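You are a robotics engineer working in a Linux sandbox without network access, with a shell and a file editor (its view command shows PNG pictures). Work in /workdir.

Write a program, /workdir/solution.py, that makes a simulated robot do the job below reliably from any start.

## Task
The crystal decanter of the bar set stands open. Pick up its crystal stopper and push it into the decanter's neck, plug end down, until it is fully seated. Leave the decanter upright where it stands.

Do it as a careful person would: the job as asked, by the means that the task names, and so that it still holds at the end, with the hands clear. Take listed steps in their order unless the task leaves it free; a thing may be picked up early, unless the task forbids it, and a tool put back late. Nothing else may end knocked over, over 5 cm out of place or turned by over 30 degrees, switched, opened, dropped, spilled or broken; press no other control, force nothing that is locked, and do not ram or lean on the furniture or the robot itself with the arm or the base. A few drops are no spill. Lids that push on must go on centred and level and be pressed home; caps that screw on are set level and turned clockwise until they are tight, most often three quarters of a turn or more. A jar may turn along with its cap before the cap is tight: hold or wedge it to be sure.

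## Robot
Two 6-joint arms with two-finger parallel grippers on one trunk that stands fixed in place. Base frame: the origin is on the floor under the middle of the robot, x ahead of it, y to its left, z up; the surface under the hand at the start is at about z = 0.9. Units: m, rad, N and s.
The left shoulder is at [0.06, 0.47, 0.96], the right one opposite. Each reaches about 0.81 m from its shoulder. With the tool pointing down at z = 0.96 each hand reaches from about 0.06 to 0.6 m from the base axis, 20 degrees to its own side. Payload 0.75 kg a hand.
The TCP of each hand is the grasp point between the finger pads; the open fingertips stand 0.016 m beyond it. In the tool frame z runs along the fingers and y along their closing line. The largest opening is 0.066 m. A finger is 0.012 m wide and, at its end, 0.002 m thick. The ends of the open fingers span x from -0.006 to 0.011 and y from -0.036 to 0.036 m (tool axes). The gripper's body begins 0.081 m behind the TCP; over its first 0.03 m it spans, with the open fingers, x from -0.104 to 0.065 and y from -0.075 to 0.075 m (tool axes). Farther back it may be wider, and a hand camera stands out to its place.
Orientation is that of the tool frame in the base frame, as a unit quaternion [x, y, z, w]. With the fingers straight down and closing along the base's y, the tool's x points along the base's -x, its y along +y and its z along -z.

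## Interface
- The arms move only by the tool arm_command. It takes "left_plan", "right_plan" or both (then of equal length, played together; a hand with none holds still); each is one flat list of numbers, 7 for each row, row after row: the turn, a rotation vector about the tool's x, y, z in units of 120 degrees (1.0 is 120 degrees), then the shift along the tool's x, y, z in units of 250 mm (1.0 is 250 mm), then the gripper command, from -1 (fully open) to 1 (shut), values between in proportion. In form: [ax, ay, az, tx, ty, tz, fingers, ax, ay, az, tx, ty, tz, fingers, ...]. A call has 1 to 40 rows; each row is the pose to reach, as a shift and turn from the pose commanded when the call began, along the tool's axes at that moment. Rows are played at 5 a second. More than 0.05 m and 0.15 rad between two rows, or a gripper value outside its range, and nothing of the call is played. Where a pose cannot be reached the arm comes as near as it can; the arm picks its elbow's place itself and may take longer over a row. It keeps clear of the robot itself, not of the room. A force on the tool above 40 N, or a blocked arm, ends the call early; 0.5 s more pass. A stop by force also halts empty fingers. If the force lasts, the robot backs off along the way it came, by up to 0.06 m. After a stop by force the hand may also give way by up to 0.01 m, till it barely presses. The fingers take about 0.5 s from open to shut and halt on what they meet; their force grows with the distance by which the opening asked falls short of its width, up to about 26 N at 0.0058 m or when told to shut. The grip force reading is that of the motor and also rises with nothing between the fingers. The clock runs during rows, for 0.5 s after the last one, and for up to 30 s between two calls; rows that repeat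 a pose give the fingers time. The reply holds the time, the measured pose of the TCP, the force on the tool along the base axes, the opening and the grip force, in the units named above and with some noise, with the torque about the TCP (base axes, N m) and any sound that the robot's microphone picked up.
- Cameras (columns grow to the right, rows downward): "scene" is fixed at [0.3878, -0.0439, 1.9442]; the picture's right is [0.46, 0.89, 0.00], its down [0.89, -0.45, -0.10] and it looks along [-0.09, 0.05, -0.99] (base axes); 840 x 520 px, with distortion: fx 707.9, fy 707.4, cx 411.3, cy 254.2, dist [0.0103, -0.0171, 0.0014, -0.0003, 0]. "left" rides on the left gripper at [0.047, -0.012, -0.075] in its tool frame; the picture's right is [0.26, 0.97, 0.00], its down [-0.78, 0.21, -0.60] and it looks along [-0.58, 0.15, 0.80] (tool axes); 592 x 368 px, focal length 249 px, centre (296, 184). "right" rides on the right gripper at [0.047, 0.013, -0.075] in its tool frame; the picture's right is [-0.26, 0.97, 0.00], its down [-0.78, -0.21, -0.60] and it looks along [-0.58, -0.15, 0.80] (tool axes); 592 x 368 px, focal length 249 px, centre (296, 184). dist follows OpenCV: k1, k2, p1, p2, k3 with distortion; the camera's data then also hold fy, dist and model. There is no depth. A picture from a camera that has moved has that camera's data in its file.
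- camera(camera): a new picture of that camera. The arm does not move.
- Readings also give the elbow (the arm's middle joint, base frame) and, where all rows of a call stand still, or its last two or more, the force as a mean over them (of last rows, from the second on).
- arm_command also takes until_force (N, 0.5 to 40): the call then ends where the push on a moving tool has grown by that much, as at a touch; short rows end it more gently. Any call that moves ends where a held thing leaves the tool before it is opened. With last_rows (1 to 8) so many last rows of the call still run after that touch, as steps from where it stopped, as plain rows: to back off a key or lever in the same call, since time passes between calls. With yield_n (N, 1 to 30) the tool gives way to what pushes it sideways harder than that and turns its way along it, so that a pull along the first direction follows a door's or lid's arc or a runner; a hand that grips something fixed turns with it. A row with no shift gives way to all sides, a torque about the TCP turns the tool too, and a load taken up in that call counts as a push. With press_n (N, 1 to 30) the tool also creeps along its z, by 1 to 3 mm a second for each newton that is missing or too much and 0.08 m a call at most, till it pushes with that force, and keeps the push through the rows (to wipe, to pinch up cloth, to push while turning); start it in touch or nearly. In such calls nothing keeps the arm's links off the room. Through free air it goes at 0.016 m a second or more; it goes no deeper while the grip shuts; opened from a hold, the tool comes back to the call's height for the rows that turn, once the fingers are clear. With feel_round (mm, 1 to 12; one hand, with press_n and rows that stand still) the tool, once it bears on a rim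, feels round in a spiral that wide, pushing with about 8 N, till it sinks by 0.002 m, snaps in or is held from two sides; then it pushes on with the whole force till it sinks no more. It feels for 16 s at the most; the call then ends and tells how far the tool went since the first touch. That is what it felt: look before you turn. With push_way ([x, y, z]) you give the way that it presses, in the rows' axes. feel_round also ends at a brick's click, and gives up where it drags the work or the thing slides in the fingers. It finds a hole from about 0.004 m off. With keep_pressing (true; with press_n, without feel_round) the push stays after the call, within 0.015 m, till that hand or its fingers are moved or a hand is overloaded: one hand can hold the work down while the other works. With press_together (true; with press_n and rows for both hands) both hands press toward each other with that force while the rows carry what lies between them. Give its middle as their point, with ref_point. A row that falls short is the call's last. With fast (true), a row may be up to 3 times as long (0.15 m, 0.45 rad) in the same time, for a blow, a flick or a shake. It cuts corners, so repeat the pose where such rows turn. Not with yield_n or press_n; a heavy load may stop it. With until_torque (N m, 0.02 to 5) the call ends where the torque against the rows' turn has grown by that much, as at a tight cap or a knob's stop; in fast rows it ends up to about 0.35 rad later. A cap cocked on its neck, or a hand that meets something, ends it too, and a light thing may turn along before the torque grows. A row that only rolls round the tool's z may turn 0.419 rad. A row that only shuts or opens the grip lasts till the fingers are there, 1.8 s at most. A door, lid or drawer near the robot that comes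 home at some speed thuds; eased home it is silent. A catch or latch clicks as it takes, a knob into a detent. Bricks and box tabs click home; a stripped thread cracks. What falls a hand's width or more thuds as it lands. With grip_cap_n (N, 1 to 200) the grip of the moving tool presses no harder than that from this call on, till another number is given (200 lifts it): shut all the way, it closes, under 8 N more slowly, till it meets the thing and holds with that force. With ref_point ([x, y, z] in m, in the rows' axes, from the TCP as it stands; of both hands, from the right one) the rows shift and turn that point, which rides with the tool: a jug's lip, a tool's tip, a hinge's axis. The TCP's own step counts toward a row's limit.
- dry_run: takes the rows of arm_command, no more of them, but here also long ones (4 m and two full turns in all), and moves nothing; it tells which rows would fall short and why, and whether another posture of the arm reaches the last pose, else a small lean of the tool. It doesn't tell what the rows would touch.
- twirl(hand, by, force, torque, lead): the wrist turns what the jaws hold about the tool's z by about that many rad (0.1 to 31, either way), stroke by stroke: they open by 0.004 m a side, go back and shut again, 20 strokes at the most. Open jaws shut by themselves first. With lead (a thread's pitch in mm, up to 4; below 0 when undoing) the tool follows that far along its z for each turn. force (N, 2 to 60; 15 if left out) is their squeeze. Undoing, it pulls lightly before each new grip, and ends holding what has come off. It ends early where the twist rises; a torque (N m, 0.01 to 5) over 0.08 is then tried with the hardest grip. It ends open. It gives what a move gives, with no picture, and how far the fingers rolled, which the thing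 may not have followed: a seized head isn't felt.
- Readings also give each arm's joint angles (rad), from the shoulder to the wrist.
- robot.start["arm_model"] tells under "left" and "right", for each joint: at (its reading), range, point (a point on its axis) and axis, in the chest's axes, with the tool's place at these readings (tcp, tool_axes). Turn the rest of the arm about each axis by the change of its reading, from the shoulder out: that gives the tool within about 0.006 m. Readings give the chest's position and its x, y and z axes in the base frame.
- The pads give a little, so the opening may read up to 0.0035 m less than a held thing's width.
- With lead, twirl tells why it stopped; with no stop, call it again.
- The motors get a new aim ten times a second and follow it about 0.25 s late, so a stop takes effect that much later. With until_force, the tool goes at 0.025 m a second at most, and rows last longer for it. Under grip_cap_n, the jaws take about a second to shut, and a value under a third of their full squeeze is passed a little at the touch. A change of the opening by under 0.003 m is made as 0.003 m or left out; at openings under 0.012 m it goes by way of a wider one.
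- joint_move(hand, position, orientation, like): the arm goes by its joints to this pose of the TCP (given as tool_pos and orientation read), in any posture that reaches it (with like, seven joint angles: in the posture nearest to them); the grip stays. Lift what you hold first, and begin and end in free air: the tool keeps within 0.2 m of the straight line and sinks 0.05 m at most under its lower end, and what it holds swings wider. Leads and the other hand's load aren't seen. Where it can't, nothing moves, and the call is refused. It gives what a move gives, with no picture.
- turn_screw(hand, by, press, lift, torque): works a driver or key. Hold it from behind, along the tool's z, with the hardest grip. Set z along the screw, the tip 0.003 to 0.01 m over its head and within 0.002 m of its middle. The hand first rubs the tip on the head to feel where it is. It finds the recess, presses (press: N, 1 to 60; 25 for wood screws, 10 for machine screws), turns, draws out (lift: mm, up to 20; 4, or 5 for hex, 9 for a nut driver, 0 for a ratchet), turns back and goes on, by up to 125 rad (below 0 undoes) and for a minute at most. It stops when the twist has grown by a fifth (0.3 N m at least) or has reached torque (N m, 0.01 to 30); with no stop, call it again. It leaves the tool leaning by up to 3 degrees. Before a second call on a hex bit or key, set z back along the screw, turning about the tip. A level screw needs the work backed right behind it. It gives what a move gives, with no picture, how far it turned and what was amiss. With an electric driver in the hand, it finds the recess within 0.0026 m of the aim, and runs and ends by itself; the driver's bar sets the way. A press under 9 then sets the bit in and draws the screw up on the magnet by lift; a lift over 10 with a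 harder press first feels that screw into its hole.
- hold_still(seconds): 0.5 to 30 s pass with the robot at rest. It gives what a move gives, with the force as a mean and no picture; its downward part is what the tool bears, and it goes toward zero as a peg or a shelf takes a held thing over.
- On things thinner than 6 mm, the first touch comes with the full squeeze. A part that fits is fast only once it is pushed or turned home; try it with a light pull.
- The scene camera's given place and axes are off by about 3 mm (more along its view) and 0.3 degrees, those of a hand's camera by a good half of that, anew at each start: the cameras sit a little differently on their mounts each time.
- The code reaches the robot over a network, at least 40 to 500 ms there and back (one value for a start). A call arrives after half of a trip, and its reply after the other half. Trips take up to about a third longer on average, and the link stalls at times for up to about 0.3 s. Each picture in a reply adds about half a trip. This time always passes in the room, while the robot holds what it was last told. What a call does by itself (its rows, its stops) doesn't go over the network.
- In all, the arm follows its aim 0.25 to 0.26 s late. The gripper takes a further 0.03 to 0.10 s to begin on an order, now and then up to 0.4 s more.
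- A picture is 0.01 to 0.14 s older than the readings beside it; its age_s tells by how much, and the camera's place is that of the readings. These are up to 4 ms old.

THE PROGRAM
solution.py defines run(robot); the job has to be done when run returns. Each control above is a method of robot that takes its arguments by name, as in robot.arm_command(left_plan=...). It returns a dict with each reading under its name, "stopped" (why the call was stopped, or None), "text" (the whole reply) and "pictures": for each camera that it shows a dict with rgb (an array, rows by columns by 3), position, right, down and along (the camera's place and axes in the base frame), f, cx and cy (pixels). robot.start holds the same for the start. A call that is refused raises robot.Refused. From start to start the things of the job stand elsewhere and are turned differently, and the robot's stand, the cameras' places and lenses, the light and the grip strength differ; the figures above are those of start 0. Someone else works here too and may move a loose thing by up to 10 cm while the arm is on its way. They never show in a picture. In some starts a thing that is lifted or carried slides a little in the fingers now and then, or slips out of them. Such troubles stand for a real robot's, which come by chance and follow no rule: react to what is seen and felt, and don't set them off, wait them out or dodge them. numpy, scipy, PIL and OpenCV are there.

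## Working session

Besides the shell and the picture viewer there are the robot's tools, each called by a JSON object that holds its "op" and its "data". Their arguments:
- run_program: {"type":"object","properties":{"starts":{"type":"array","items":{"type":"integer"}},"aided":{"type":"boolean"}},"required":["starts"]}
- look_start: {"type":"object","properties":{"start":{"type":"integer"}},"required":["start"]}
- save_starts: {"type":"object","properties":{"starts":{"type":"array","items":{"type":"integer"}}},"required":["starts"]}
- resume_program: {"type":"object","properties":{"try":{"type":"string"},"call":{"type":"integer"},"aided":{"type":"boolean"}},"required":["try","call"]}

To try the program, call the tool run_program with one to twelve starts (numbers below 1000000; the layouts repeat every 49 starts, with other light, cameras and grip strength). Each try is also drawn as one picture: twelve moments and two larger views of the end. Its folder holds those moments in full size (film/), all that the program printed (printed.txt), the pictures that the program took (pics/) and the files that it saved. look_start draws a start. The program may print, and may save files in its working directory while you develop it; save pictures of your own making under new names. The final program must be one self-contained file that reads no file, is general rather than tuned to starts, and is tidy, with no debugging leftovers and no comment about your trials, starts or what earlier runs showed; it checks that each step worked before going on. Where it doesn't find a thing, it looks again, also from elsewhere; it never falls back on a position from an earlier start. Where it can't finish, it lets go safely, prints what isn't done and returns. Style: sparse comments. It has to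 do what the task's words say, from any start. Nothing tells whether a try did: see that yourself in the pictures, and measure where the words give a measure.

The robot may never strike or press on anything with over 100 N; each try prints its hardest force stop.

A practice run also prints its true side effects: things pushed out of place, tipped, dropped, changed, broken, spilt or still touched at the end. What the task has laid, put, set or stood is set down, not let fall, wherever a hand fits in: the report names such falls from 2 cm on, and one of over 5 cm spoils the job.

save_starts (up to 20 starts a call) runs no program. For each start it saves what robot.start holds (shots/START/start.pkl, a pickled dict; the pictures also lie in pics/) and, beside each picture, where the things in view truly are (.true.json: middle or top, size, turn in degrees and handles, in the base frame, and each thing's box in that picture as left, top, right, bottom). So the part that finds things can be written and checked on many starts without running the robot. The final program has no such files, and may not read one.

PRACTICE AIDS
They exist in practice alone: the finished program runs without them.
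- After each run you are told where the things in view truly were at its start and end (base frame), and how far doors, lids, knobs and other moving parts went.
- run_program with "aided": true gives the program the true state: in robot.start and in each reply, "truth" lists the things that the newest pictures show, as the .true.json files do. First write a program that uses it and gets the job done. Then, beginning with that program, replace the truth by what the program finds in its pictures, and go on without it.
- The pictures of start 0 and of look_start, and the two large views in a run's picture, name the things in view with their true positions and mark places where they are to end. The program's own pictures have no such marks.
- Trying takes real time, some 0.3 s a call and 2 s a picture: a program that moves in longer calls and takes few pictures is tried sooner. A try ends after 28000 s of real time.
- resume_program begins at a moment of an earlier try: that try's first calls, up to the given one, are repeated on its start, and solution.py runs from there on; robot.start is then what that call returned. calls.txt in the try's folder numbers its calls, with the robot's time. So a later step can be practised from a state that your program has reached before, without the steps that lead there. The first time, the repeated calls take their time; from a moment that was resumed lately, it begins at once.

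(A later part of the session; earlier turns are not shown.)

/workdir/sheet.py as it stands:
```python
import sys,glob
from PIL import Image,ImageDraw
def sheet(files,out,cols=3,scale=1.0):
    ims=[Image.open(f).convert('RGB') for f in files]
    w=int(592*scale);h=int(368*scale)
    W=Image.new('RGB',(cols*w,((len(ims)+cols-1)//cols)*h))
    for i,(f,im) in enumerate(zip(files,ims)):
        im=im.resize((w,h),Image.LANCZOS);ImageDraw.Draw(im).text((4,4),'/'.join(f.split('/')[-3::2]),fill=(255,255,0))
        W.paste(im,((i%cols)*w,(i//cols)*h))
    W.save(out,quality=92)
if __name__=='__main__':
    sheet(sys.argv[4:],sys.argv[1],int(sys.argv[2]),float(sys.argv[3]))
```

View /workdir/pics/a.jpg

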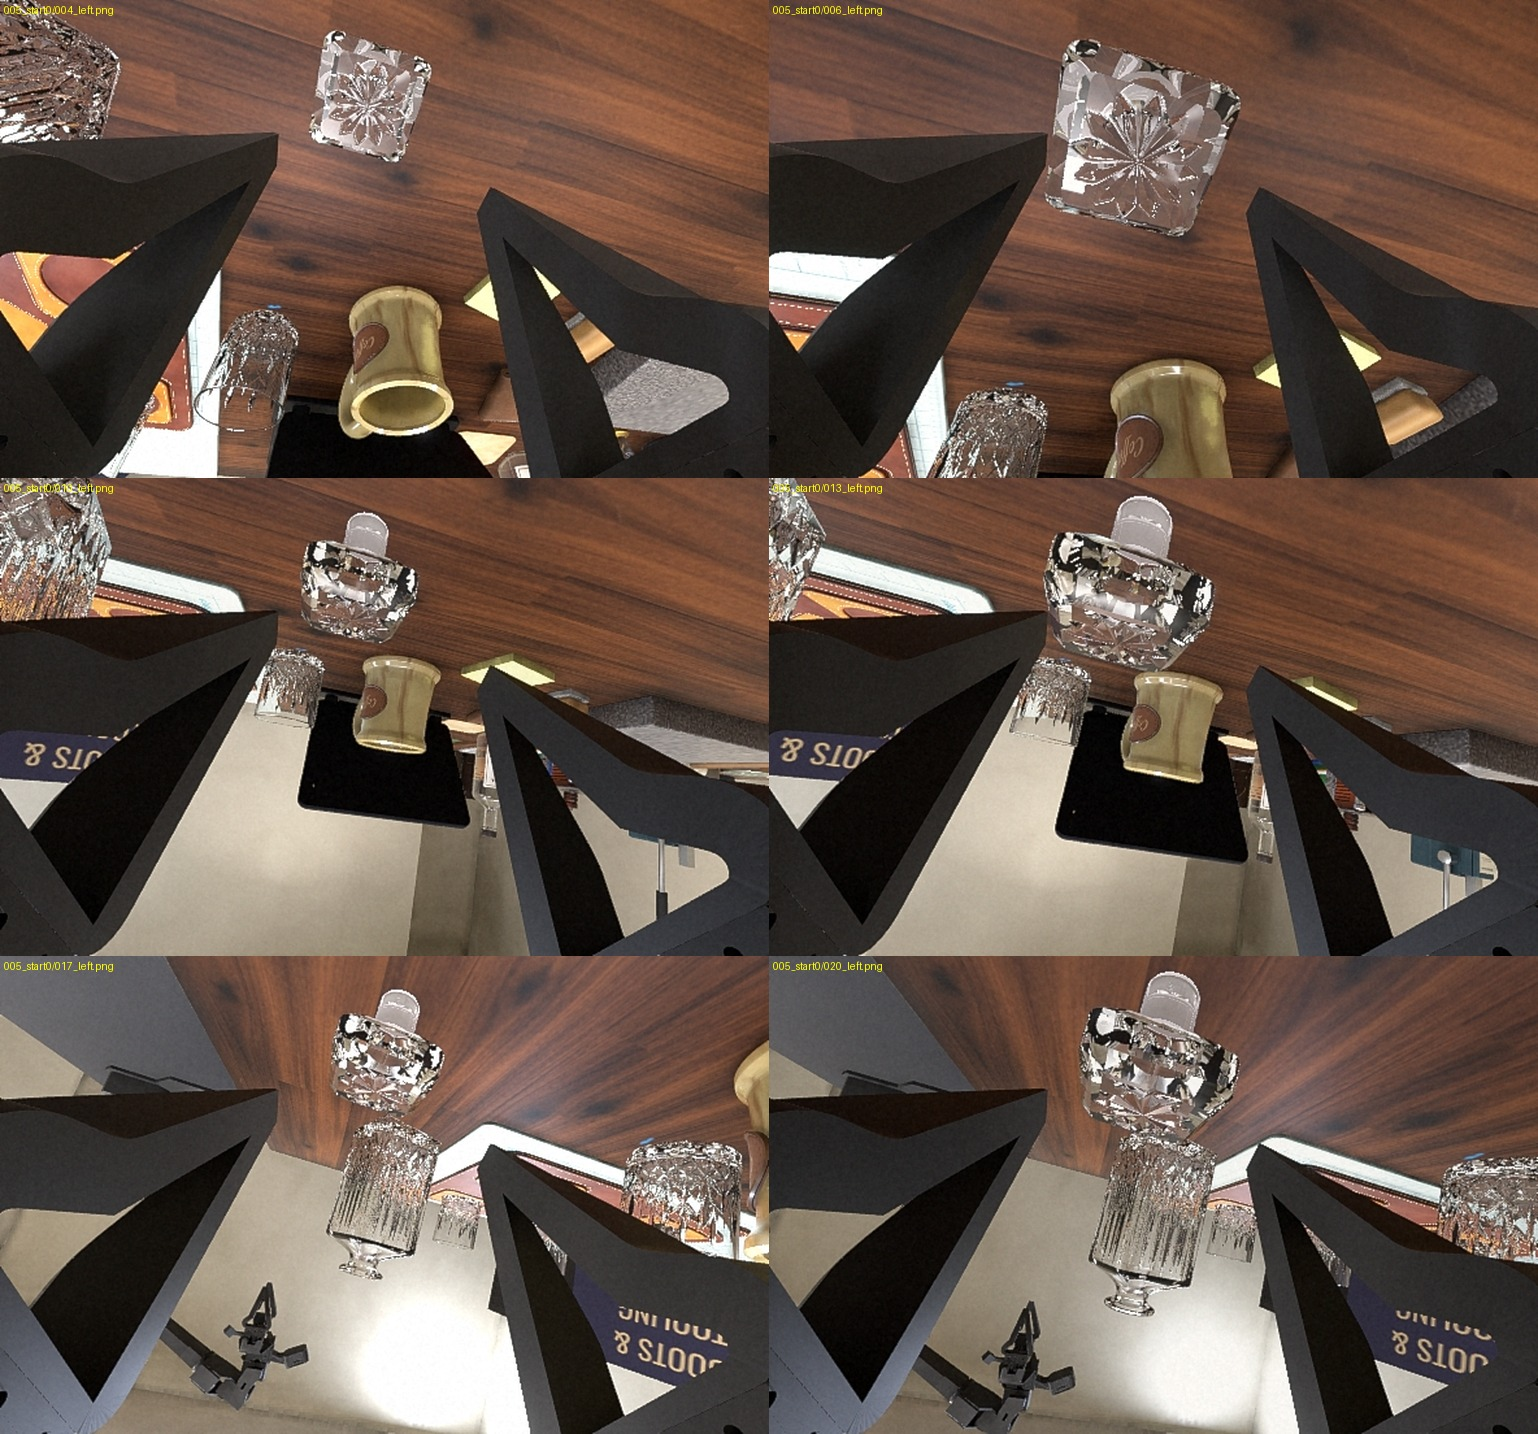

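```bash
cd /workdir; cat > lib0.py <<'E'
import numpy as np, pickle, time
from scipy.spatial.transform import Rotation as Rot
def frame(az,tilt):
    az,tilt=np.radians(az),np.radians(tilt)
    z=np.array([np.sin(tilt)*np.cos(az),np.sin(tilt)*np.sin(az),-np.cos(tilt)])
    y=np.array([-np.sin(az),np.cos(az),0])
    return np.column_stack([np.cross(y,z),y,z])
def rot(v): return Rot.from_rotvec(v).as_matrix()
def rotvec(R): return Rot.from_matrix(R).as_rotvec()
class Kin:
    def __init__(s,start,hand):
        m=start['arm_model'][hand]
        s.keep=keep=[i for i,a in enumerate(m['axis']) if np.linalg.norm(a)>.5]
        o=np.array(start['chest position'])
        s.at=np.array(m['at'])[keep]; s.rng=np.array(m['range'])[keep]
        s.pt=np.array(m['point'])[keep]+o; s.ax=np.array(m['axis'])[keep]; s.ax/=np.linalg.norm(s.ax,axis=1)[:,None]
        s.tcp=np.array(m['tcp'])+o; s.R=Rot.from_matrix(np.array(m['tool_axes']).T).as_matrix()
    def fk(s,q):
        R=np.eye(3);t=np.zeros(3);P=[];A=[]
        for i in range(6):
            P.append(R@s.pt[i]+t);A.append(R@s.ax[i])
            r=rot(s.ax[i]*(q[i]-s.at[i])); t=t+R@(s.pt[i]-r@s.pt[i]); R=R@r
        p=R@s.tcp+t;A=np.array(A)
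        return p,R@s.R,np.vstack([np.cross(A,p-np.array(P)).T,A.T])
    def ik(s,p,R,q):
        q=np.array(q,float)
        for _ in range(60):
            p0,R0,J=s.fk(q); e=np.r_[p-p0,rotvec(R@R0.T)]
            if np.abs(e).max()<1e-6: break
            d=np.linalg.solve(J.T@J+1e-6*np.eye(6),J.T@e); q+=d*min(1,.3/np.abs(d).max())
        return q
E
cat lib0.py > solution.py; cat >> solution.py <<'E'
def run(robot):
    log=[]
    for h,p,R in [('left',np.array([.38,.12,1.06]),frame(-20,45)),('right',np.array([.42,-.15,1.16]),frame(20,45))]:
        K=Kin(robot.start,h)
        r=robot.joint_move(hand=h,position=list(map(float,p)),orientation=list(map(float,Rot.from_matrix(R).as_quat())))
        q0=K.ik(p,R,np.array(r[h+'_joint angles'])[K.keep])
        cp,cR=p,R
        log.append((h,-1,q0,r))
        for j in range(6):
            for a in [1,2,3,4,5,4,3,2,1,0,-1,-2,-3,-4,-5,-4,-3,-2,-1,0]:
                q=q0.copy();q[j]+=a*0.008
                p1,R1,_=K.fk(q)
                row=list(rotvec(cR.T@R1)/np.radians(120))+list(cR.T@(p1-cp)/.25)+[-1]
                r=robot.arm_command(**{h+'_plan':[float(x) for x in row]})
                cp,cR=p1,R1
                log.append((h,j,q,r))
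        r=robot.hold_still(seconds=3);log.append((h,-1,q0,r))
        robot.joint_move(hand=h,position=[.3,.45 if h=='left' else -.45,1.2],orientation=[0,1,0,0])
    pickle.dump((robot.start['arm_model'],log),open('log.pkl','wb'))
E
```

```text
(no output)
```

{"op": "run_program", "data": {"starts": [1]}}

```text
start 1: the program ran to its end; ended at 207 s after 246 calls; force stops 0; side effects: none; picture: runs/006_start1/film.png
truly, at the start (base frame, m): crystal decanter middle [0.37, -0.059, 0.994], turned 14.0 degrees; sticky notes middle [0.585, 0.355, 0.905], turned -108.0 degrees; felt buffing block middle [0.625, 0.465, 0.916], turned -15.0 degrees; crystal stopper middle [0.43, 0.15, 0.932], turned -90.0 degrees
truly, at the end (base frame, m): crystal decanter middle [0.37, -0.059, 0.994], turned 14.0 degrees; crystal stopper middle [0.43, 0.15, 0.932], turned -90.0 degrees; sticky notes middle [0.585, 0.355, 0.905], turned -108.0 degrees; felt buffing block middle [0.625, 0.465, 0.916], turned -15.0 degrees
truly, parts that move: tablet lid turns from 0 (shut) to 126 (open) degrees: 126.5 at the start, 126.5 to 126.5 on the way, 126.5 at the end
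```

```bash
cd /workdir; python3 -c "
import pickle,numpy as np
from lib0 import *
np.set_printoptions(precision=0,suppress=True,linewidth=200)
m,L=pickle.load(open('runs/006_start1/log.pkl','rb'))
for h in ('left','right'):
    K=Kin({'arm_model':m,'chest position':[0,0,.96]},h)
    rows=[x for x in L if x[0]==h]
    q0=rows[0][2]; print(h,q0*1000)
    def meas(r):
        return K.ik(np.array(r[h+'_tool_pos']),Rot.from_quat(r[h+'_orientation']).as_matrix(),q0)
    for j in range(6):
        c=[(x[2][j]-q0[j])*1000 for x in rows if x[1]==j]
        a=np.array([(np.array(x[3][h+'_joint angles'])[K.keep]-q0)*1000 for x in rows if x[1]==j])
        b=np.array([(meas(x[3])-q0)*1000 for x in rows if x[1]==j])
        if j==0:print('cmd',np.array(c))
        print(j,'  ',a[:,j], 'others',a[0],a[-1])
        #print(j,'  ',b[:,j])
    print((np.array(rows[-1][3][h+'_joint angles'])[K.keep]-q0)*1000)
    e=[K.fk(np.array(x[3][h+'_joint angles'])[K.keep])[0]-x[3][h+'_tool_pos'] for x in rows]
    print('fk err um',np.mean(e,0)*1e6,np.std(e,0)*1e6)
"
```

```text
left [1016.    5. 1762. -641.  820.  978.]
cmd [  8.  16.  24.  32.  40.  32.  24.  16.   8.   0.  -8. -16. -24. -32. -40. -32. -24. -16.  -8.   0.]
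0    [  7.  10.  22.  31.  35.  36.  29.  17.  12.   5.  -9. -14. -19. -26. -37. -32. -28. -18.  -7.   0.] others [7. 4. 4. 2. 2. 1.] [0. 7. 8. 4. 4. 5.]
1    [  7.  14.  21.  30.  39.  40.  40.  40.  40.  33.  26.  14.   7.   0. -10. -10. -10. -10.  -8.   0.] others [0. 7. 8. 2. 0. 5.] [ 3.  0.  8. -1.  2.  6.]
2    [  8.  15.  29.  32.  44.  44.  37.  32.  23.  13.   8.  -1.  -8. -17. -27. -27. -24. -13.  -6.   3.] others [3. 4. 8. 2. 2. 6.] [ 2.  5.  3.  2. -1.  5.]
3    [  2.  13.  18.  30.  42.  34.  32.  27.  16.   6.  -3.  -5. -15. -26. -40. -38. -20. -19.  -8.  -7.] others [ 2.  5.  6.  2. -1.  5.] [ 3.  9.  4. -7.  6.  3.]
4    [  7.  16.  23.  30.  33.  33.  28.  26.  18.  13.   2.  -8. -19. -28. -29. -33. -29. -19. -12.  -5.] others [ 3.  9.  4. -0.  7. -1.] [ 3. 11.  6. -3. -5. 12.]
5    [ 10.  13.  22.  31.  33.  33.  33.  15.   6.  -1.  -2.  -4. -16. -30. -32. -34. -22. -20.  -6.  -6.] others [ 3. 11.  6. -0. -5. 10.] [ 2. 11.  4.  2.  2. -6.]
[ 3. 12.  4.  2.  2. -6.]
fk err um [ 66.  42. 134.] [228. 220. 403.]
right [ 874.   -9. 1443. -424. 1036.  614.]
cmd [  8.  16.  24.  32.  40.  32.  24.  16.   8.   0.  -8. -16. -24. -32. -40. -32. -24. -16.  -8.   0.]
0    [  6.  11.  16.  28.  37.  34.  27.  16.  11.   2.  -8. -14. -24. -29. -36. -33. -29. -19.  -7.  -1.] others [ 6.  6. 11.  3.  4.  4.] [-1.  7.  7.  0.  6.  2.]
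1    [14. 21. 30. 37. 44. 44. 44. 44. 44. 42. 32. 26. 14. 11. -3. -3. -5. -5. -5. -0.] others [-1. 14.  7.  2.  2.  2.] [-0. -0.  7.  3. -5. -0.]
2    [  9.  21.  23.  34.  42.  42.  35.  25.  20.  13.  -0. -10. -19. -22. -35. -35. -26. -19.  -8.  -5.] others [-0.  2.  9.  5. -3. -1.] [ 2. 12. -5. -2.  2.  4.]
3    [  0.  19.  19.  30.  38.  35.  33.  17.  16.   0.  -2.  -4. -18. -19. -33. -33. -25. -14. -12.  -2.] others [ 2. 12. -0.  0.  1.  4.] [-0. 14.  2. -2.  2.  2.]
4    [  4.   9.  27.  27.  37.  37.  29.  20.  13.   6.  -8.  -8. -15. -27. -38. -31. -22. -13. -11.   4.] others [-0. 14.  2.  3.  4.  2.] [-1. 14.  4.  3.  4. -0.]
5    [ -0.   9.  20.  30.  30.  30.  20.  20.  11.   4.  -3. -12. -21. -29. -36. -36. -29. -19. -17.  -8.] others [-1. 14.  2.  3.  4. -0.] [-1. 16. -0.  3.  4. -8.]
[-1. 16. -0.  3.  4. -8.]
fk err um [85. -2. 73.] [209. 288. 369.]
```

```bash
cd /workdir; python3 -c "
import pickle,numpy as np
from lib0 import *
np.set_printoptions(precision=2,suppress=True,linewidth=200)
m,L=pickle.load(open('runs/006_start1/log.pkl','rb'))
for h in ('left','right'):
    K=Kin({'arm_model':m,'chest position':[0,0,.96]},h)
    rows=[x for x in L if x[0]==h]
    q0=rows[0][2]
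    E=[];T=[]
    for _,j,q,r in rows:
        qm=K.ik(np.array(r[h+'_tool_pos']),Rot.from_quat(r[h+'_orientation']).as_matrix(),q0)
        J=K.fk(qm)[2]
        T.append(J.T@np.r_[r[h+'_wrist_force'],r[h+'_ft_torque']]);E.append(qm-q)
    E=np.array(E);T=np.array(T)
    for j in range(6):
        A=np.c_[E[:,j],np.ones(len(E))];c=np.linalg.lstsq(A,T[:,j],rcond=None)[0]
        print(h,j,'k',c,'zero at',-c[1]/c[0]*1000,'res',np.std(A@c-T[:,j]),'tau range',T[:,j].min(),T[:,j].max())
    for j in (0,1,2):
        s=slice(1+20*j,21+20*j)
        print(E[s,j]*1000);print(T[s,j])
"
```

```text
left 0 k [56.47 -0.37] zero at 6.593254378788086 res 0.5509905429254326 tau range -1.401019941759034 1.392790106515445
left 1 k [99.38 -1.33] zero at 13.357411640929 res 0.7758118883792123 tau range -2.416603239467313 3.103655374990347
left 2 k [338.02  -1.79] zero at 5.307068656574389 res 1.4407169892476206 tau range -2.8943119199563685 4.484484740357347
left 3 k [34.78 -0.09] zero at 2.6562827557992525 res 0.25667799539681696 tau range -0.6378528724275898 0.7358571679457356
left 4 k [49.88  0.14] zero at -2.880331548336681 res 0.8475374384933562 tau range -1.478692627806676 2.570512573676817
left 5 k [0.94 0.01] zero at -7.583607702485902 res 0.0672907657849637 tau range -0.14767686598038227 0.17069237557674968
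[-0.39 -5.43 -2.26 -0.29 -4.22  5.12  5.17  3.34  5.65  6.21  1.03  2.75  5.74  6.37  4.06  1.86 -3.42 -1.56  2.75 -1.01]
[-1.39 -0.59 -0.99 -0.48 -0.41 -0.76 -0.01  0.87  0.    0.17  0.01  0.56  0.37  0.71  0.5  -0.36 -0.18 -0.12 -0.49 -0.95]
[-0.14 -0.89 -1.15 -1.49 -1.88  8.96 17.3  25.15 33.62 33.54 35.13 31.69 31.94 32.01 31.53 22.93 15.14  6.89 -0.63  0.91]
[-2.08 -0.98 -1.81 -1.17 -1.56 -0.87 -0.05  1.39  3.1   2.17  2.19  2.27  2.36  1.89  0.86  1.36 -0.43 -0.64 -1.9  -0.44]
[ 0.81 -0.72  3.71  0.37  4.24 11.15 12.33 15.8  15.8  12.58 15.1  14.99 14.14 14.35 12.9   5.    0.65  2.89  3.58  1.3 ]
[-2.26 -1.93 -1.7  -1.86 -0.63  1.88  4.25  3.67  4.36  4.19  3.99  4.41  4.17  4.48  4.02  0.43 -2.34 -2.89 -2.56 -2.32]
right 0 k [168.26  -0.17] zero at 0.981840807464455 res 0.5578608489033291 tau range -1.8625599932531212 1.1966599997722902
right 1 k [68.09 -0.97] zero at 14.245998289525975 res 1.0709536460942772 tau range -2.819205490045231 3.235768617406564
right 2 k [309.03  -0.37] zero at 1.1869698285279062 res 2.029357139647569 tau range -3.9821663303992434 5.177098108055589
right 3 k [19.84 -0.03] zero at 1.2909809144745032 res 0.2606290148049629 tau range -0.5285944577500227 0.7669646395625903
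right 4 k [84.98  0.3 ] zero at -3.555166508135736 res 1.3124751241748425 tau range -2.9617199130559637 3.3233117052467733
right 5 k [4.09 0.01] zero at -1.604963644922018 res 0.04333968109025259 tau range -0.1294513803386424 0.11040045558029629
[-3.52 -4.87 -7.27 -3.93 -2.4   1.26  1.48  0.15  4.17  3.48 -1.09  1.74  0.69  1.75  3.72 -1.32 -3.95 -2.88 -0.29 -0.59]
[-0.76 -0.74 -0.37 -1.29 -0.83  0.68  0.48  0.88  0.03  0.74 -0.26 -0.03  0.62  0.06  0.22 -0.88 -0.79 -1.1  -1.11 -0.85]
[ 6.81  5.41  5.87  4.56  4.8  11.17 19.16 26.65 35.25 42.09 39.11 44.1  38.7  42.03 36.36 28.17 20.35 10.93  2.94  0.32]
[ 1.33 -0.6   0.11 -0.55 -0.85 -1.03 -0.03  2.99  1.25  2.93  0.96  3.24  1.55  2.9   0.31  0.86 -0.31 -0.3  -1.64 -2.47]
[ 2.01  5.54 -3.87  0.29  1.79 11.09  9.83  9.5  11.22 10.19  9.08  6.01  4.86  8.03  5.31 -2.04 -0.81 -1.64 -1.74 -4.37]
[-2.92 -2.83 -2.25 -2.19 -2.77  4.91  4.86  4.97  4.58  5.03  4.63  5.18  5.16  4.17  5.03  0.85 -2.77 -2.9  -2.63 -3.01]
```

```bash
cd /workdir; cat > vis0.py <<'E'
import numpy as np, cv2, json, pickle
from PIL import Image
from scipy.spatial.transform import Rotation as Rot
from scipy.optimize import least_squares
from lib0 import rot,rotvec
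class Cam:
    def __init__(s,p):
        s.rgb=p['rgb'];s.pos=np.array(p['position'],float)
        s.R=Rot.from_matrix(np.column_stack([p['right'],p['down'],p['along']])).as_matrix()
        s.f=p['f'];s.fy=p.get('fy',p['f']);s.cx=p['cx'];s.cy=p['cy'];s.dist=np.array(p.get('dist',np.zeros(5)),float)
    def moved(s,x):
        c=Cam.__new__(Cam);c.__dict__.update(s.__dict__);c.pos=s.pos+x[:3];c.R=rot(x[3:6])@s.R;return c
    def proj(s,P):
        Q=(np.asarray(P)-s.pos)@s.R;z=np.maximum(Q[...,2],1e-3);x=Q[...,0]/z;y=Q[...,1]/z
        k1,k2,p1,p2,k3=s.dist
        if s.dist.any():
            r2=np.minimum(x*x+y*y,1.5);g=1+r2*(k1+r2*(k2+r2*k3))
            x,y=x*g+2*p1*x*y+p2*(r2+2*x*x),y*g+p1*(r2+2*y*y)+2*p2*x*y
        return np.stack([s.f*x+s.cx-.5,s.fy*y+s.cy-.5],-1)
def load(f):
    p=json.load(open(f[:-4]+'.json'));p['rgb']=np.array(Image.open(f).convert('RGB'));return Cam(p)
def wood(rgb):
    b=cv2.GaussianBlur(rgb,(0,0),1).astype(np.float32)+2
    r,g,bl=b[...,0],b[...,1],b[...,2]
    return (r/g>1.22)&(r/g<2.1)&(g/bl>1.02)&(g/bl<2.2)&(r>25)&(r<200)
def ortho(c,G,img=None):
    uv=c.proj(G).astype(np.float32)
    return cv2.remap(c.rgb if img is None else img,uv[...,0],uv[...,1],cv2.INTER_LINEAR)
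def grid(x0,x1,y0,y1,d,z=.9):
    X,Y=np.meshgrid(np.arange(x0,x1,d),np.arange(y0,y1,d),indexing='ij');return np.dstack([X,Y,np.full_like(X,z)])
def band(g,m,s1,s2):
    m=m.astype(np.float32)
    B=lambda s:cv2.GaussianBlur(g*m,(0,0),s)/(cv2.GaussianBlur(m,(0,0),s)+1e-4)
    return (B(s1)-B(s2))*m
def register(hand,scene,verbose=False,x0=None):
    d=.0015
    G=grid(.22,.75,-.4,.55,d)
    def prep(c):
        g=np.log(cv2.cvtColor(c.rgb,cv2.COLOR_RGB2GRAY).astype(np.float32)+8)
        m=cv2.erode(wood(c.rgb).astype(np.uint8),np.ones((5,5),np.uint8));m[:2]=0;m[-2:]=0;m[:,:2]=0;m[:,-2:]=0
        return g,m
    gs,ms=prep(scene);gh,mh=prep(hand)
    S=ortho(scene,G,gs);MS=ortho(scene,G,ms)>0
    x=np.zeros(6) if x0 is None else x0.copy()
    for rad,hw in [(22,16),(10,14),(4,12),(3,12)]:
        c=hand.moved(x)
        H=ortho(c,G,cv2.GaussianBlur(gh,(0,0),.7));MH=(ortho(c,G,mh)>0)&((G-c.pos)@c.R[:,2]>0.03)
        D=np.linalg.norm(G-c.pos,axis=2);MH&=(c.pos[2]-.9)/D>.25
        a=band(S,MS,.8,5);b=band(H,MH,.8,5)
        P=[];U=[];Wt=[]
        for i in range(hw+rad,G.shape[0]-hw-rad,10):
            for j in range(hw+rad,G.shape[1]-hw-rad,10):
                if MH[i-hw:i+hw+1,j-hw:j+hw+1].mean()<.8 or MS[i-hw:i+hw+1,j-hw:j+hw+1].mean()<.7: continue
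                r=cv2.matchTemplate(a[i-hw-rad:i+hw+rad+1,j-hw-rad:j+hw+rad+1],b[i-hw:i+hw+1,j-hw:j+hw+1],cv2.TM_CCOEFF_NORMED)
                k,l=np.unravel_index(r.argmax(),r.shape)
                if r[k,l]<.5 or k in(0,2*rad) or l in(0,2*rad): continue
                hx=2*r[k,l]-r[k-1,l]-r[k+1,l];hy=2*r[k,l]-r[k,l-1]-r[k,l+1]
                dk=(r[k+1,l]-r[k-1,l])/2/hx;dl=(r[k,l+1]-r[k,l-1])/2/hy
                P.append(G[i,j]+[(k+dk-rad)*d,(l+dl-rad)*d,0]);U.append(G[i,j]-c.pos);Wt.append([min(1,np.sqrt(hx/.15)),min(1,np.sqrt(hy/.15))])
        if len(P)<8: return None
        P=np.array(P);U=np.array(U)@c.R;Wt=np.array(Wt)
        def res(y):
            cc=hand.moved(y);r=U@cc.R.T;Q=cc.pos+r*((.9-cc.pos[2])/r[:,2])[:,None]
            return np.r_[((Q-P)[:,:2]*Wt).ravel()/.001,y[:3]/.02,y[3:]/.2]
        for sc in ([8,3,1] if rad>5 else [1,.5]): x=least_squares(res,x,loss='cauchy',f_scale=sc).x
        e=np.abs(res(x)[:-6]).reshape(-1,2).max(1)
        if verbose: print(rad,len(P),(e<1).mean().round(2),np.median(e).round(2),(x[:3]*1000).round(1),np.degrees(x[3:]).round(2))
    return x,len(P),np.median(e)
E
python3 -c "
from vis0 import *
sc=load('runs/005_start0/pics/002_scene.png')
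for n in '000_left 000_right 004_left 006_left 010_left 013_left 017_left 020_left'.split():
    print(n);register(load(f'runs/005_start0/pics/{n}.png'),sc,True)
"
```

```text
000_left
22 239 0.86 0.18 [-0.8  3.7  1.1] [-1.22  1.42  1.67]
10 294 0.85 0.14 [-0.8  3.5  1.4] [-1.16  1.44  1.7 ]
4 305 0.96 0.15 [-0.8  3.5  1.4] [-1.17  1.44  1.69]
3 291 0.97 0.16 [-0.8  3.5  1.4] [-1.17  1.43  1.69]
000_right
22 269 0.96 0.15 [ 3.4  0.8 -1.9] [-1.41  1.33 -1.13]
10 300 0.97 0.11 [ 4.3  0.8 -1.6] [-1.43  1.47 -1.13]
4 318 0.99 0.13 [ 4.4  0.9 -1.5] [-1.44  1.49 -1.14]
3 318 0.99 0.12 [ 4.5  0.7 -1.5] [-1.42  1.49 -1.13]
004_left
22 287 0.94 0.14 [0.5 7.9 2.9] [0.28 1.83 1.77]
10 334 0.96 0.11 [0.6 7.8 3. ] [0.3  1.85 1.77]
4 352 0.97 0.13 [0.6 7.9 3. ] [0.29 1.84 1.76]
3 349 0.98 0.12 [0.6 7.9 2.9] [0.3  1.84 1.77]
006_left
22 145 0.85 0.19 [0.6 7.1 3. ] [0.29 1.88 2.19]
10 184 0.9 0.13 [0.7 7.  2.9] [0.32 1.87 2.21]
4 195 0.95 0.14 [0.6 7.1 2.9] [0.32 1.86 2.21]
3 190 0.96 0.14 [0.6 7.1 2.9] [0.3  1.85 2.21]
010_left
22 249 0.89 0.29 [1.  9.7 0.7] [-0.54  1.09  2.72]
10 305 0.91 0.13 [1.6 8.8 0.7] [-0.45  1.15  2.9 ]
4 302 0.97 0.16 [1.6 8.9 0.7] [-0.47  1.17  2.87]
3 302 0.97 0.15 [1.6 9.1 0.7] [-0.48  1.15  2.85]
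013_left
22 161 0.84 0.32 [1.1 9.3 0.6] [-0.63  0.99  2.89]
10 199 0.93 0.14 [1.6 9.  1. ] [-0.61  1.15  2.96]
4 199 0.99 0.16 [1.7 9.1 0.9] [-0.61  1.15  2.96]
3 197 1.0 0.16 [1.6 9.2 0.9] [-0.62  1.12  2.95]
017_left
22 122 0.64 0.62 [-3.2  3.9  4.1] [-0.63  2.72  1.28]
10 181 0.93 0.2 [-3.   4.8  3.5] [-0.85  2.77  1.28]
4 182 0.97 0.21 [-3.   4.8  3.5] [-0.86  2.77  1.27]
3 177 0.98 0.18 [-3.1  4.9  3.4] [-0.89  2.75  1.28]
020_left
22 49 0.65 0.51 [-5.   3.8  4.8] [-0.2   2.47  1.65]
10 75 0.91 0.2 [-3.3  5.   3.2] [-0.82  2.74  1.45]
4 79 1.0 0.17 [-3.   5.1  3.3] [-0.81  2.82  1.43]
3 81 1.0 0.17 [-3.   5.1  3.3] [-0.82  2.82  1.42]
```

```bash
cd /workdir; cat lib0.py > solution.py; cat >> solution.py <<'E'
def run(robot):
    T={t['name']:t for t in robot.start['truth']}
    s=np.array(T['crystal stopper']['centre']);s[2]=0.947
    d=np.array(T['crystal decanter']['centre']);d[2]=1.089
    def jm(h,p,R):
        try:
            return robot.joint_move(hand=h,position=list(map(float,p)),orientation=list(map(float,Rot.from_matrix(R).as_quat())))
        except robot.Refused as e:
            print('refused',e);return None
    jm('right',[0.25,-0.55,1.2],frame(0,0))
    robot.camera(camera='scene')
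    for az,tilt,back,up in [(0,20,.0,.09),(0,45,.06,.05),(0,45,.06,.02),(0,45,.055,.005),(-45,45,.075,.03),(-45,45,.075,.01),(-90,45,.06,.03),(-90,40,.06,.01)]:
        R=frame(az,tilt);u=np.array([np.cos(np.radians(az)),np.sin(np.radians(az)),0])
        if jm('left',s-u*back+[0,0,up+.01],R) is not None: robot.camera(camera='left')
    jm('left',[0.25,0.45,1.2],frame(0,0))
    a0=T['crystal decanter']['yaw']%90
    for az,tilt,back,up in [(a0,20,.05,.08),(a0,30,.06,.05),(a0,30,.08,.0),(a0,30,.13,-.02),(a0,30,.14,-.07),(a0-45,30,.14,-.07),(a0-45,30,.08,.0),(a0-45,45,.06,.06),(a0-45,45,.03,.08),(a0-45,45,.0,.08)]:
        R=frame(az,tilt);u=np.array([np.cos(np.radians(az)),np.sin(np.radians(az)),0])
        if jm('right',d-u*back+[0,0,up+.012],R) is not None: robot.camera(camera='right')
E
```

```text
(no output)
```

{"op": "run_program", "data": {"starts": [0], "aided": true}}

```text
start 0: the program ran to its end; ended at 31 s after 39 calls; force stops 0; side effects: none; picture: runs/007_start0/film.png
truly, at the start (base frame, m): crystal decanter middle [0.434, -0.122, 0.994], turned 69.0 degrees; felt buffing block middle [0.575, 0.415, 0.916], turned -15.0 degrees; crystal stopper middle [0.38, 0.1, 0.932], turned -90.0 degrees; sticky notes middle [0.535, 0.305, 0.905], turned -108.0 degrees; cut glass tumbler middle [0.628, -0.324, 0.958], turned -69.0 degrees; granite tooling slab middle [0.605, 0.625, 0.92], turned -90.0 degrees; leather coaster middle [0.63, -0.117, 0.911], turned -90.0 degrees
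truly, at the end (base frame, m): crystal decanter middle [0.434, -0.122, 0.994], turned 69.0 degrees; leather coaster middle [0.63, -0.117, 0.911], turned -90.0 degrees; crystal stopper middle [0.38, 0.1, 0.932], turned -90.0 degrees; cut glass tumbler middle [0.628, -0.324, 0.958], turned -69.0 degrees; leather coaster middle [0.63, -0.325, 0.911], turned -90.0 degrees; cut glass tumbler middle [0.672, 0.051, 0.947], turned -82.0 degrees; leather bar mat middle [0.734, -0.221, 0.908], turned -90.0 degrees; felt buffing block middle [0.575, 0.415, 0.916], turned -15.0 degrees; sticky notes middle [0.535, 0.305, 0.905], turned -108.0 degrees; stoneware mug middle [0.632, 0.193, 0.955], turned -90.0 degrees
truly, parts that move: tablet lid turns from 0 (shut) to 126 (open) degrees: 126.5 at the start, 126.5 to 126.5 on the way, 126.5 at the end
```

```bash
cd /workdir; python3 sheet.py pics/a.jpg 3 1.0 $(ls runs/007_start0/pics/*_{left,right}.png | grep -v 000_)
```

```text
(no output)
```

View /workdir/pics/a.jpg

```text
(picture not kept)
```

```bash
cd /workdir; cat > prof.py <<'E'
from vis0 import *
sc=load('runs/007_start0/pics/002_scene.png')
cams={}
import glob
for f in sorted(glob.glob('runs/007_start0/pics/*_left.png')+glob.glob('runs/007_start0/pics/*_right.png')):
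    c=load(f);r=register(c,sc)
    n=f.split('/')[-1][:-4]
    if r is None: print(n,None);continue
    x=r[0];print(n,(x[:3]*1000).round(1),np.degrees(x[3:]).round(2),r[1],round(r[2],2))
    cams[n]=c.moved(x)
pickle.dump(cams,open('cams7.pkl','wb'))
def side(c,ctr,hw,z0,z1,res):
    u=np.array([ctr[0],ctr[1],0])-c.pos;u[2]=0;u/=np.linalg.norm(u);v=np.array([u[1],-u[0],0])
    A,Z=np.meshgrid(np.arange(-hw,hw,res),np.arange(z1,z0,-res))
    G=np.array([ctr[0],ctr[1],.9])+A[...,None]*v+Z[...,None]*np.array([0,0,1])
    uv=c.proj(G).astype(np.float32);im=cv2.remap(c.rgb,uv[...,0],uv[...,1],cv2.INTER_CUBIC)
    for z in np.arange(np.ceil(z0*100)/100,z1,.01):
        y=int(round((z1-z)/res));cv2.line(im,(0,y),(25,y),(0,255,0));cv2.putText(im,'%d'%round(z*1000),(26,y+4),0,.45,(0,255,0))
    for a in np.arange(-np.floor(hw*100)/100,hw,.01):
        x=int(round((a+hw)/res));cv2.line(im,(x,0),(x,15),(0,255,0))
    return im
if __name__=='__main__':
    ims=[side(cams[n],(.38,.1),.05,-.015,.08,1/6000) for n in ('011_left','015_left','020_left')]
    Image.fromarray(np.hstack(ims)).save('pics/a.png')
    ims=[side(cams[n],(.434,-.122),.07,.11,.205,1/6000) for n in ('033_right','035_right')]
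    Image.fromarray(np.hstack(ims)).save('pics/b.png')
    print([(n,cams[n].pos.round(3)) for n in ('011_left','015_left','020_left','033_right','035_right')])
E
python3 prof.py
```

```text
000_left [-0.8  3.3  1.4] [-1.15  1.43  1.7 ] 291 0.16
000_right [ 4.6  0.7 -1.4] [-1.41  1.52 -1.12] 318 0.12
004_left [0.3 7.5 1.8] [-0.21  1.8   2.46] 241 0.13
006_left [1.9 9.3 0.9] [-0.58  1.11  2.99] 210 0.15
008_left [2.  8.9 1.1] [-0.53  1.04  3.12] 165 0.16
011_left [2.3 9.1 1.3] [-0.55  0.96  3.13] 125 0.16
013_left [-0.5  7.3  0.7] [-0.38  2.48  2.63] 139 0.14
015_left [-0.4  7.5  1.2] [-0.4   2.43  2.74] 130 0.13
018_left [-3.2  4.7  3.8] [-0.79  2.79  1.53] 62 0.14
020_left [-2.9  4.9  3.5] [-0.72  2.83  1.64] 64 0.18
024_right [-1.   2.7 -1.6] [-1.39  1.87 -0.68] 215 0.18
026_right [-0.3  3.5 -1.9] [-1.17  2.23 -0.22] 124 0.19
028_right [-1.9  3.5 -3.2] [-0.67  1.93 -0.03] 78 0.16
030_right [-1.3  4.9 -1.6] [-0.78  2.24  0.01] 92 0.14
033_right [-2.3  4.9 -1.9] [-0.36  2.09  0.05] 83 0.13
035_right [ 5.3  2.6 -1.6] [-1.11  1.22 -1.53] 155 0.11
037_right [ 4.8  2.2 -1.6] [-0.94  1.66 -1.41] 115 0.13
039_right [ 6.7 -3.7 -0.1] [-0.46  2.18 -1.42] 44 0.26
042_right [ 1.9 13.7 28.5] [ 1.23  7.29 -6.51] 13 0.54
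044_right [ 5.8  8.1 -8.7] [ 2.58  4.49 -5.19] 14 0.86
[('011_left', array([0.24 , 0.096, 0.982])), ('015_left', array([0.256, 0.213, 0.987])), ('020_left', array([0.362, 0.252, 0.993])), ('033_right', array([ 0.342, -0.314,  1.062])), ('035_right', array([ 0.235, -0.194,  1.063]))]
```

View /workdir/pics/a.png

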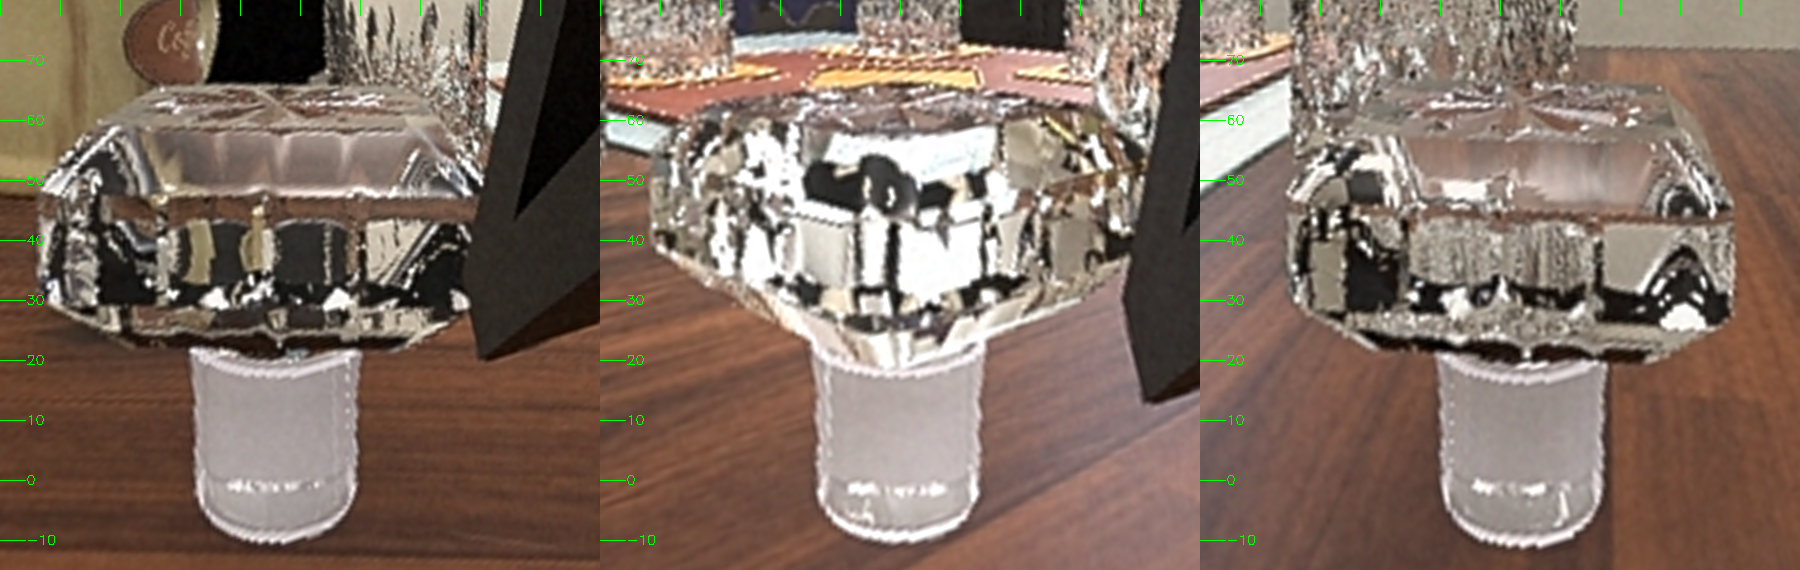

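View /workdir/pics/b.png

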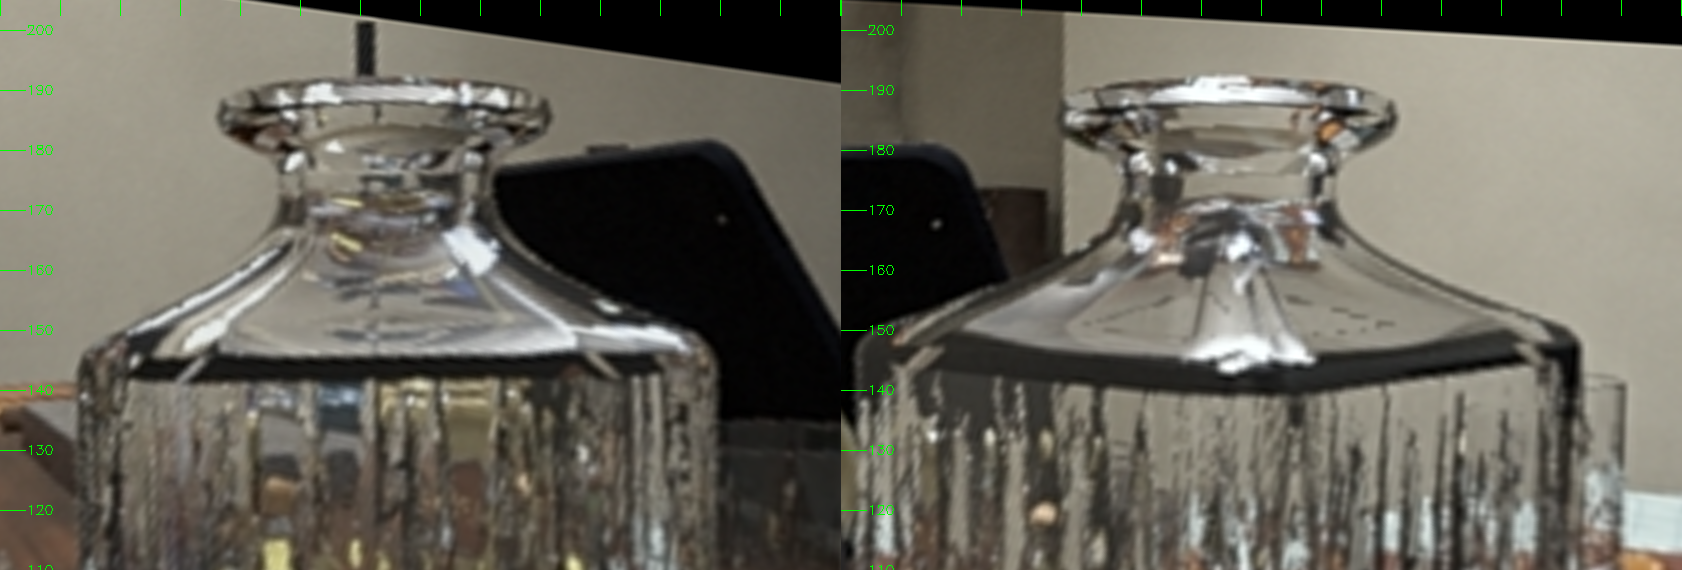

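```bash
cd /workdir; cat > vis1.py <<'E'
from vis0 import *
from scipy.optimize import minimize
def circle(z,r,n=24):
    a=np.arange(n)*2*np.pi/n;return np.c_[r*np.cos(a),r*np.sin(a),np.full(n,z)]
def square(z,a,c):
    q=np.array([[a,a-c],[a-c,a]]);out=[]
    for k in range(4):
        out.append(q);q=q@np.array([[0,1],[-1,0]])
    return np.c_[np.vstack(out),np.full(8,z)]
def outline(parts,cam,R,t,step=2.):
    hulls=[]
    for V in parts:
        uv=cam.proj(V@R.T+t).astype(np.float32)
        i=cv2.convexHull(uv,returnPoints=False,clockwise=False)[:,0]
        hulls.append((V[i],uv[i].astype(float)))
    Ps=[];Ns=[];Ks=[]
    for k,(V,uv) in enumerate(hulls):
        d=np.roll(uv,-1,0)-uv;L=np.linalg.norm(d,axis=1)+1e-9;c=np.r_[0,np.cumsum(L)]
        s=np.arange(step/2,c[-1],step);e=np.searchsorted(c,s)-1;w=((s-c[e])/L[e])[:,None]
        P=V[e]*(1-w)+np.roll(V,-1,0)[e]*w;U=uv[e]+d[e]*w
        n=np.c_[d[:,1],-d[:,0]]/L[:,None]
        ok=np.ones(len(s),bool)
        for j,(_,o) in enumerate(hulls):
            if j==k: continue
            dd=np.roll(o,-1,0)-o;nn=np.c_[dd[:,1],-dd[:,0]];nn/=np.linalg.norm(nn,axis=1)[:,None]+1e-9
            ok&=((U+n[e]*.7)@nn.T-(o*nn).sum(1)).max(1)>0
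        Ps.append(P[ok]);Ns.append(n[e][ok]);Ks.append(np.full(ok.sum(),k))
    return np.vstack(Ps),np.vstack(Ns),np.concatenate(Ks)
def feat(rgb):
    L=np.log(rgb.astype(np.float32)+12)
    return np.dstack([L.mean(2),2.5*(L[...,0]-L[...,2]),2.5*(L[...,1]-.5*(L[...,0]+L[...,2]))])
def sample(img,uv):
    uv=uv.astype(np.float32)
    return cv2.remap(img,uv[...,0],uv[...,1],cv2.INTER_LINEAR,borderMode=cv2.BORDER_REPLICATE)
def draw(c,pts,box=None,S=4,size=130):
    uv=c.proj(pts);m=uv.mean(0) if box is None else box
    M=np.array([[S,0,S*(size/2-m[0])],[0,S,S*(size/2-m[1])]])
    im=cv2.warpAffine(c.rgb,M,(int(size*S),int(size*S)),flags=cv2.INTER_CUBIC)
    for p in uv@M[:,:2].T+M[:,2]: cv2.circle(im,(int(round(p[0])),int(round(p[1]))),1,(0,255,0),-1)
    return im
def Rz(a): return rot([0,0,a])
def tile(ims,cols):
    ims=list(ims)
    while len(ims)%cols: ims.append(np.zeros_like(ims[0]))
    return np.vstack([np.hstack(ims[i:i+cols]) for i in range(0,len(ims),cols)])
E
cat > fitshape.py <<'E'
from vis1 import *
cams=pickle.load(open('cams7.pkl','rb'))
sc=load('runs/005_start0/pics/002_scene.png')
for n in ('004_left','006_left','010_left'):
    c=load(f'runs/005_start0/pics/{n}.png');cams['a'+n]=c.moved(register(c,sc)[0])
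names=['a004_left','a006_left','a010_left','006_left','008_left','011_left','013_left','015_left','018_left','020_left']
F={n:cv2.GaussianBlur(feat(cams[n].rgb),(0,0),.6) for n in names}
def model(p):
    r0,z1,r1,z2,r2,z3,a3,c3,z4,c4,z5,a6,c6=p
    return [np.vstack([circle(0,r0),circle(z1,r1),circle(z2,r2)])/1000,
            np.vstack([circle(z2,r2),circle(z3,a3*.9)])/1000,
            np.vstack([square(z3,a3,c3),square(z4,30.5,c4),square(z5,30.5,c4),square(63.5,a6,c6)])/1000]
p0=np.array([11.5,2,12.9,24,13.5,30,20,3,39,4,55,24,3.])
def score(x,w):
    parts=model(x[4:]);R=Rz(np.radians(x[3]));t=np.array([.38,.1,.9])+x[:3]/1000;s=0
    for n in names:
        c=cams[n];P,N,K=outline(parts,c,R,t,1.);uv=c.proj(P@R.T+t)
        a=sample(F[n],uv[:,None]+N[:,None]*np.array([-w,w,2*w+1,3*w+2])[:,None])
        g=np.linalg.norm(np.diff(a,axis=1),axis=2);g=g/(g+.35)
        s+=(g[:,0]-.5*g[:,1]-.2*g[:,2]).mean()
    return -s/len(names)
x=np.r_[0,3,-1,0,p0]
for w in (3,1.5):
    r=minimize(lambda y:score(np.r_[y,x[4:]],w),x[:4],method='Powell',options=dict(xtol=.02,ftol=1e-4));x[:4]=r.x;print(r.fun,x[:4].round(2))
for w in (1.2,.8):
  for it in range(3):
    for i in range(len(x)):
        ds=np.array([-1.5,-1,-.6,-.3,-.15,0,.15,.3,.6,1,1.5]);v=[score(x+np.eye(len(x))[i]*d,w) for d in ds];x[i]+=ds[np.argmin(v)]
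  print(min(v),x.round(2))
R=Rz(np.radians(x[3]));t=np.array([.38,.1,.9])+x[:3]/1000
Image.fromarray(tile([draw(cams[n],outline(model(x[4:]),cams[n],R,t)[0]@R.T+t,S=2.4,size=160) for n in names],5)).save('pics/a.png')
E
time python3 fitshape.py
```

```text
-0.48122683 [-3.57  3.98  0.61  0.37]
-0.38649756 [-3.86  4.11  0.29 -0.02]
-0.44172755 [-3.86  4.11  0.14  0.13 12.7   1.5  13.5  21.75 13.8  31.35 20.15  2.1
 40.95  4.7  56.35 23.4   3.15]
-0.36333913 [-3.86  4.11  0.14  0.28 12.7   1.8  13.5  23.85 13.95 31.65 20.45  1.5
 41.1   4.7  56.35 23.7   3.9 ]
real	0m15.198s
user	0m15.081s
sys	0m0.213s
```

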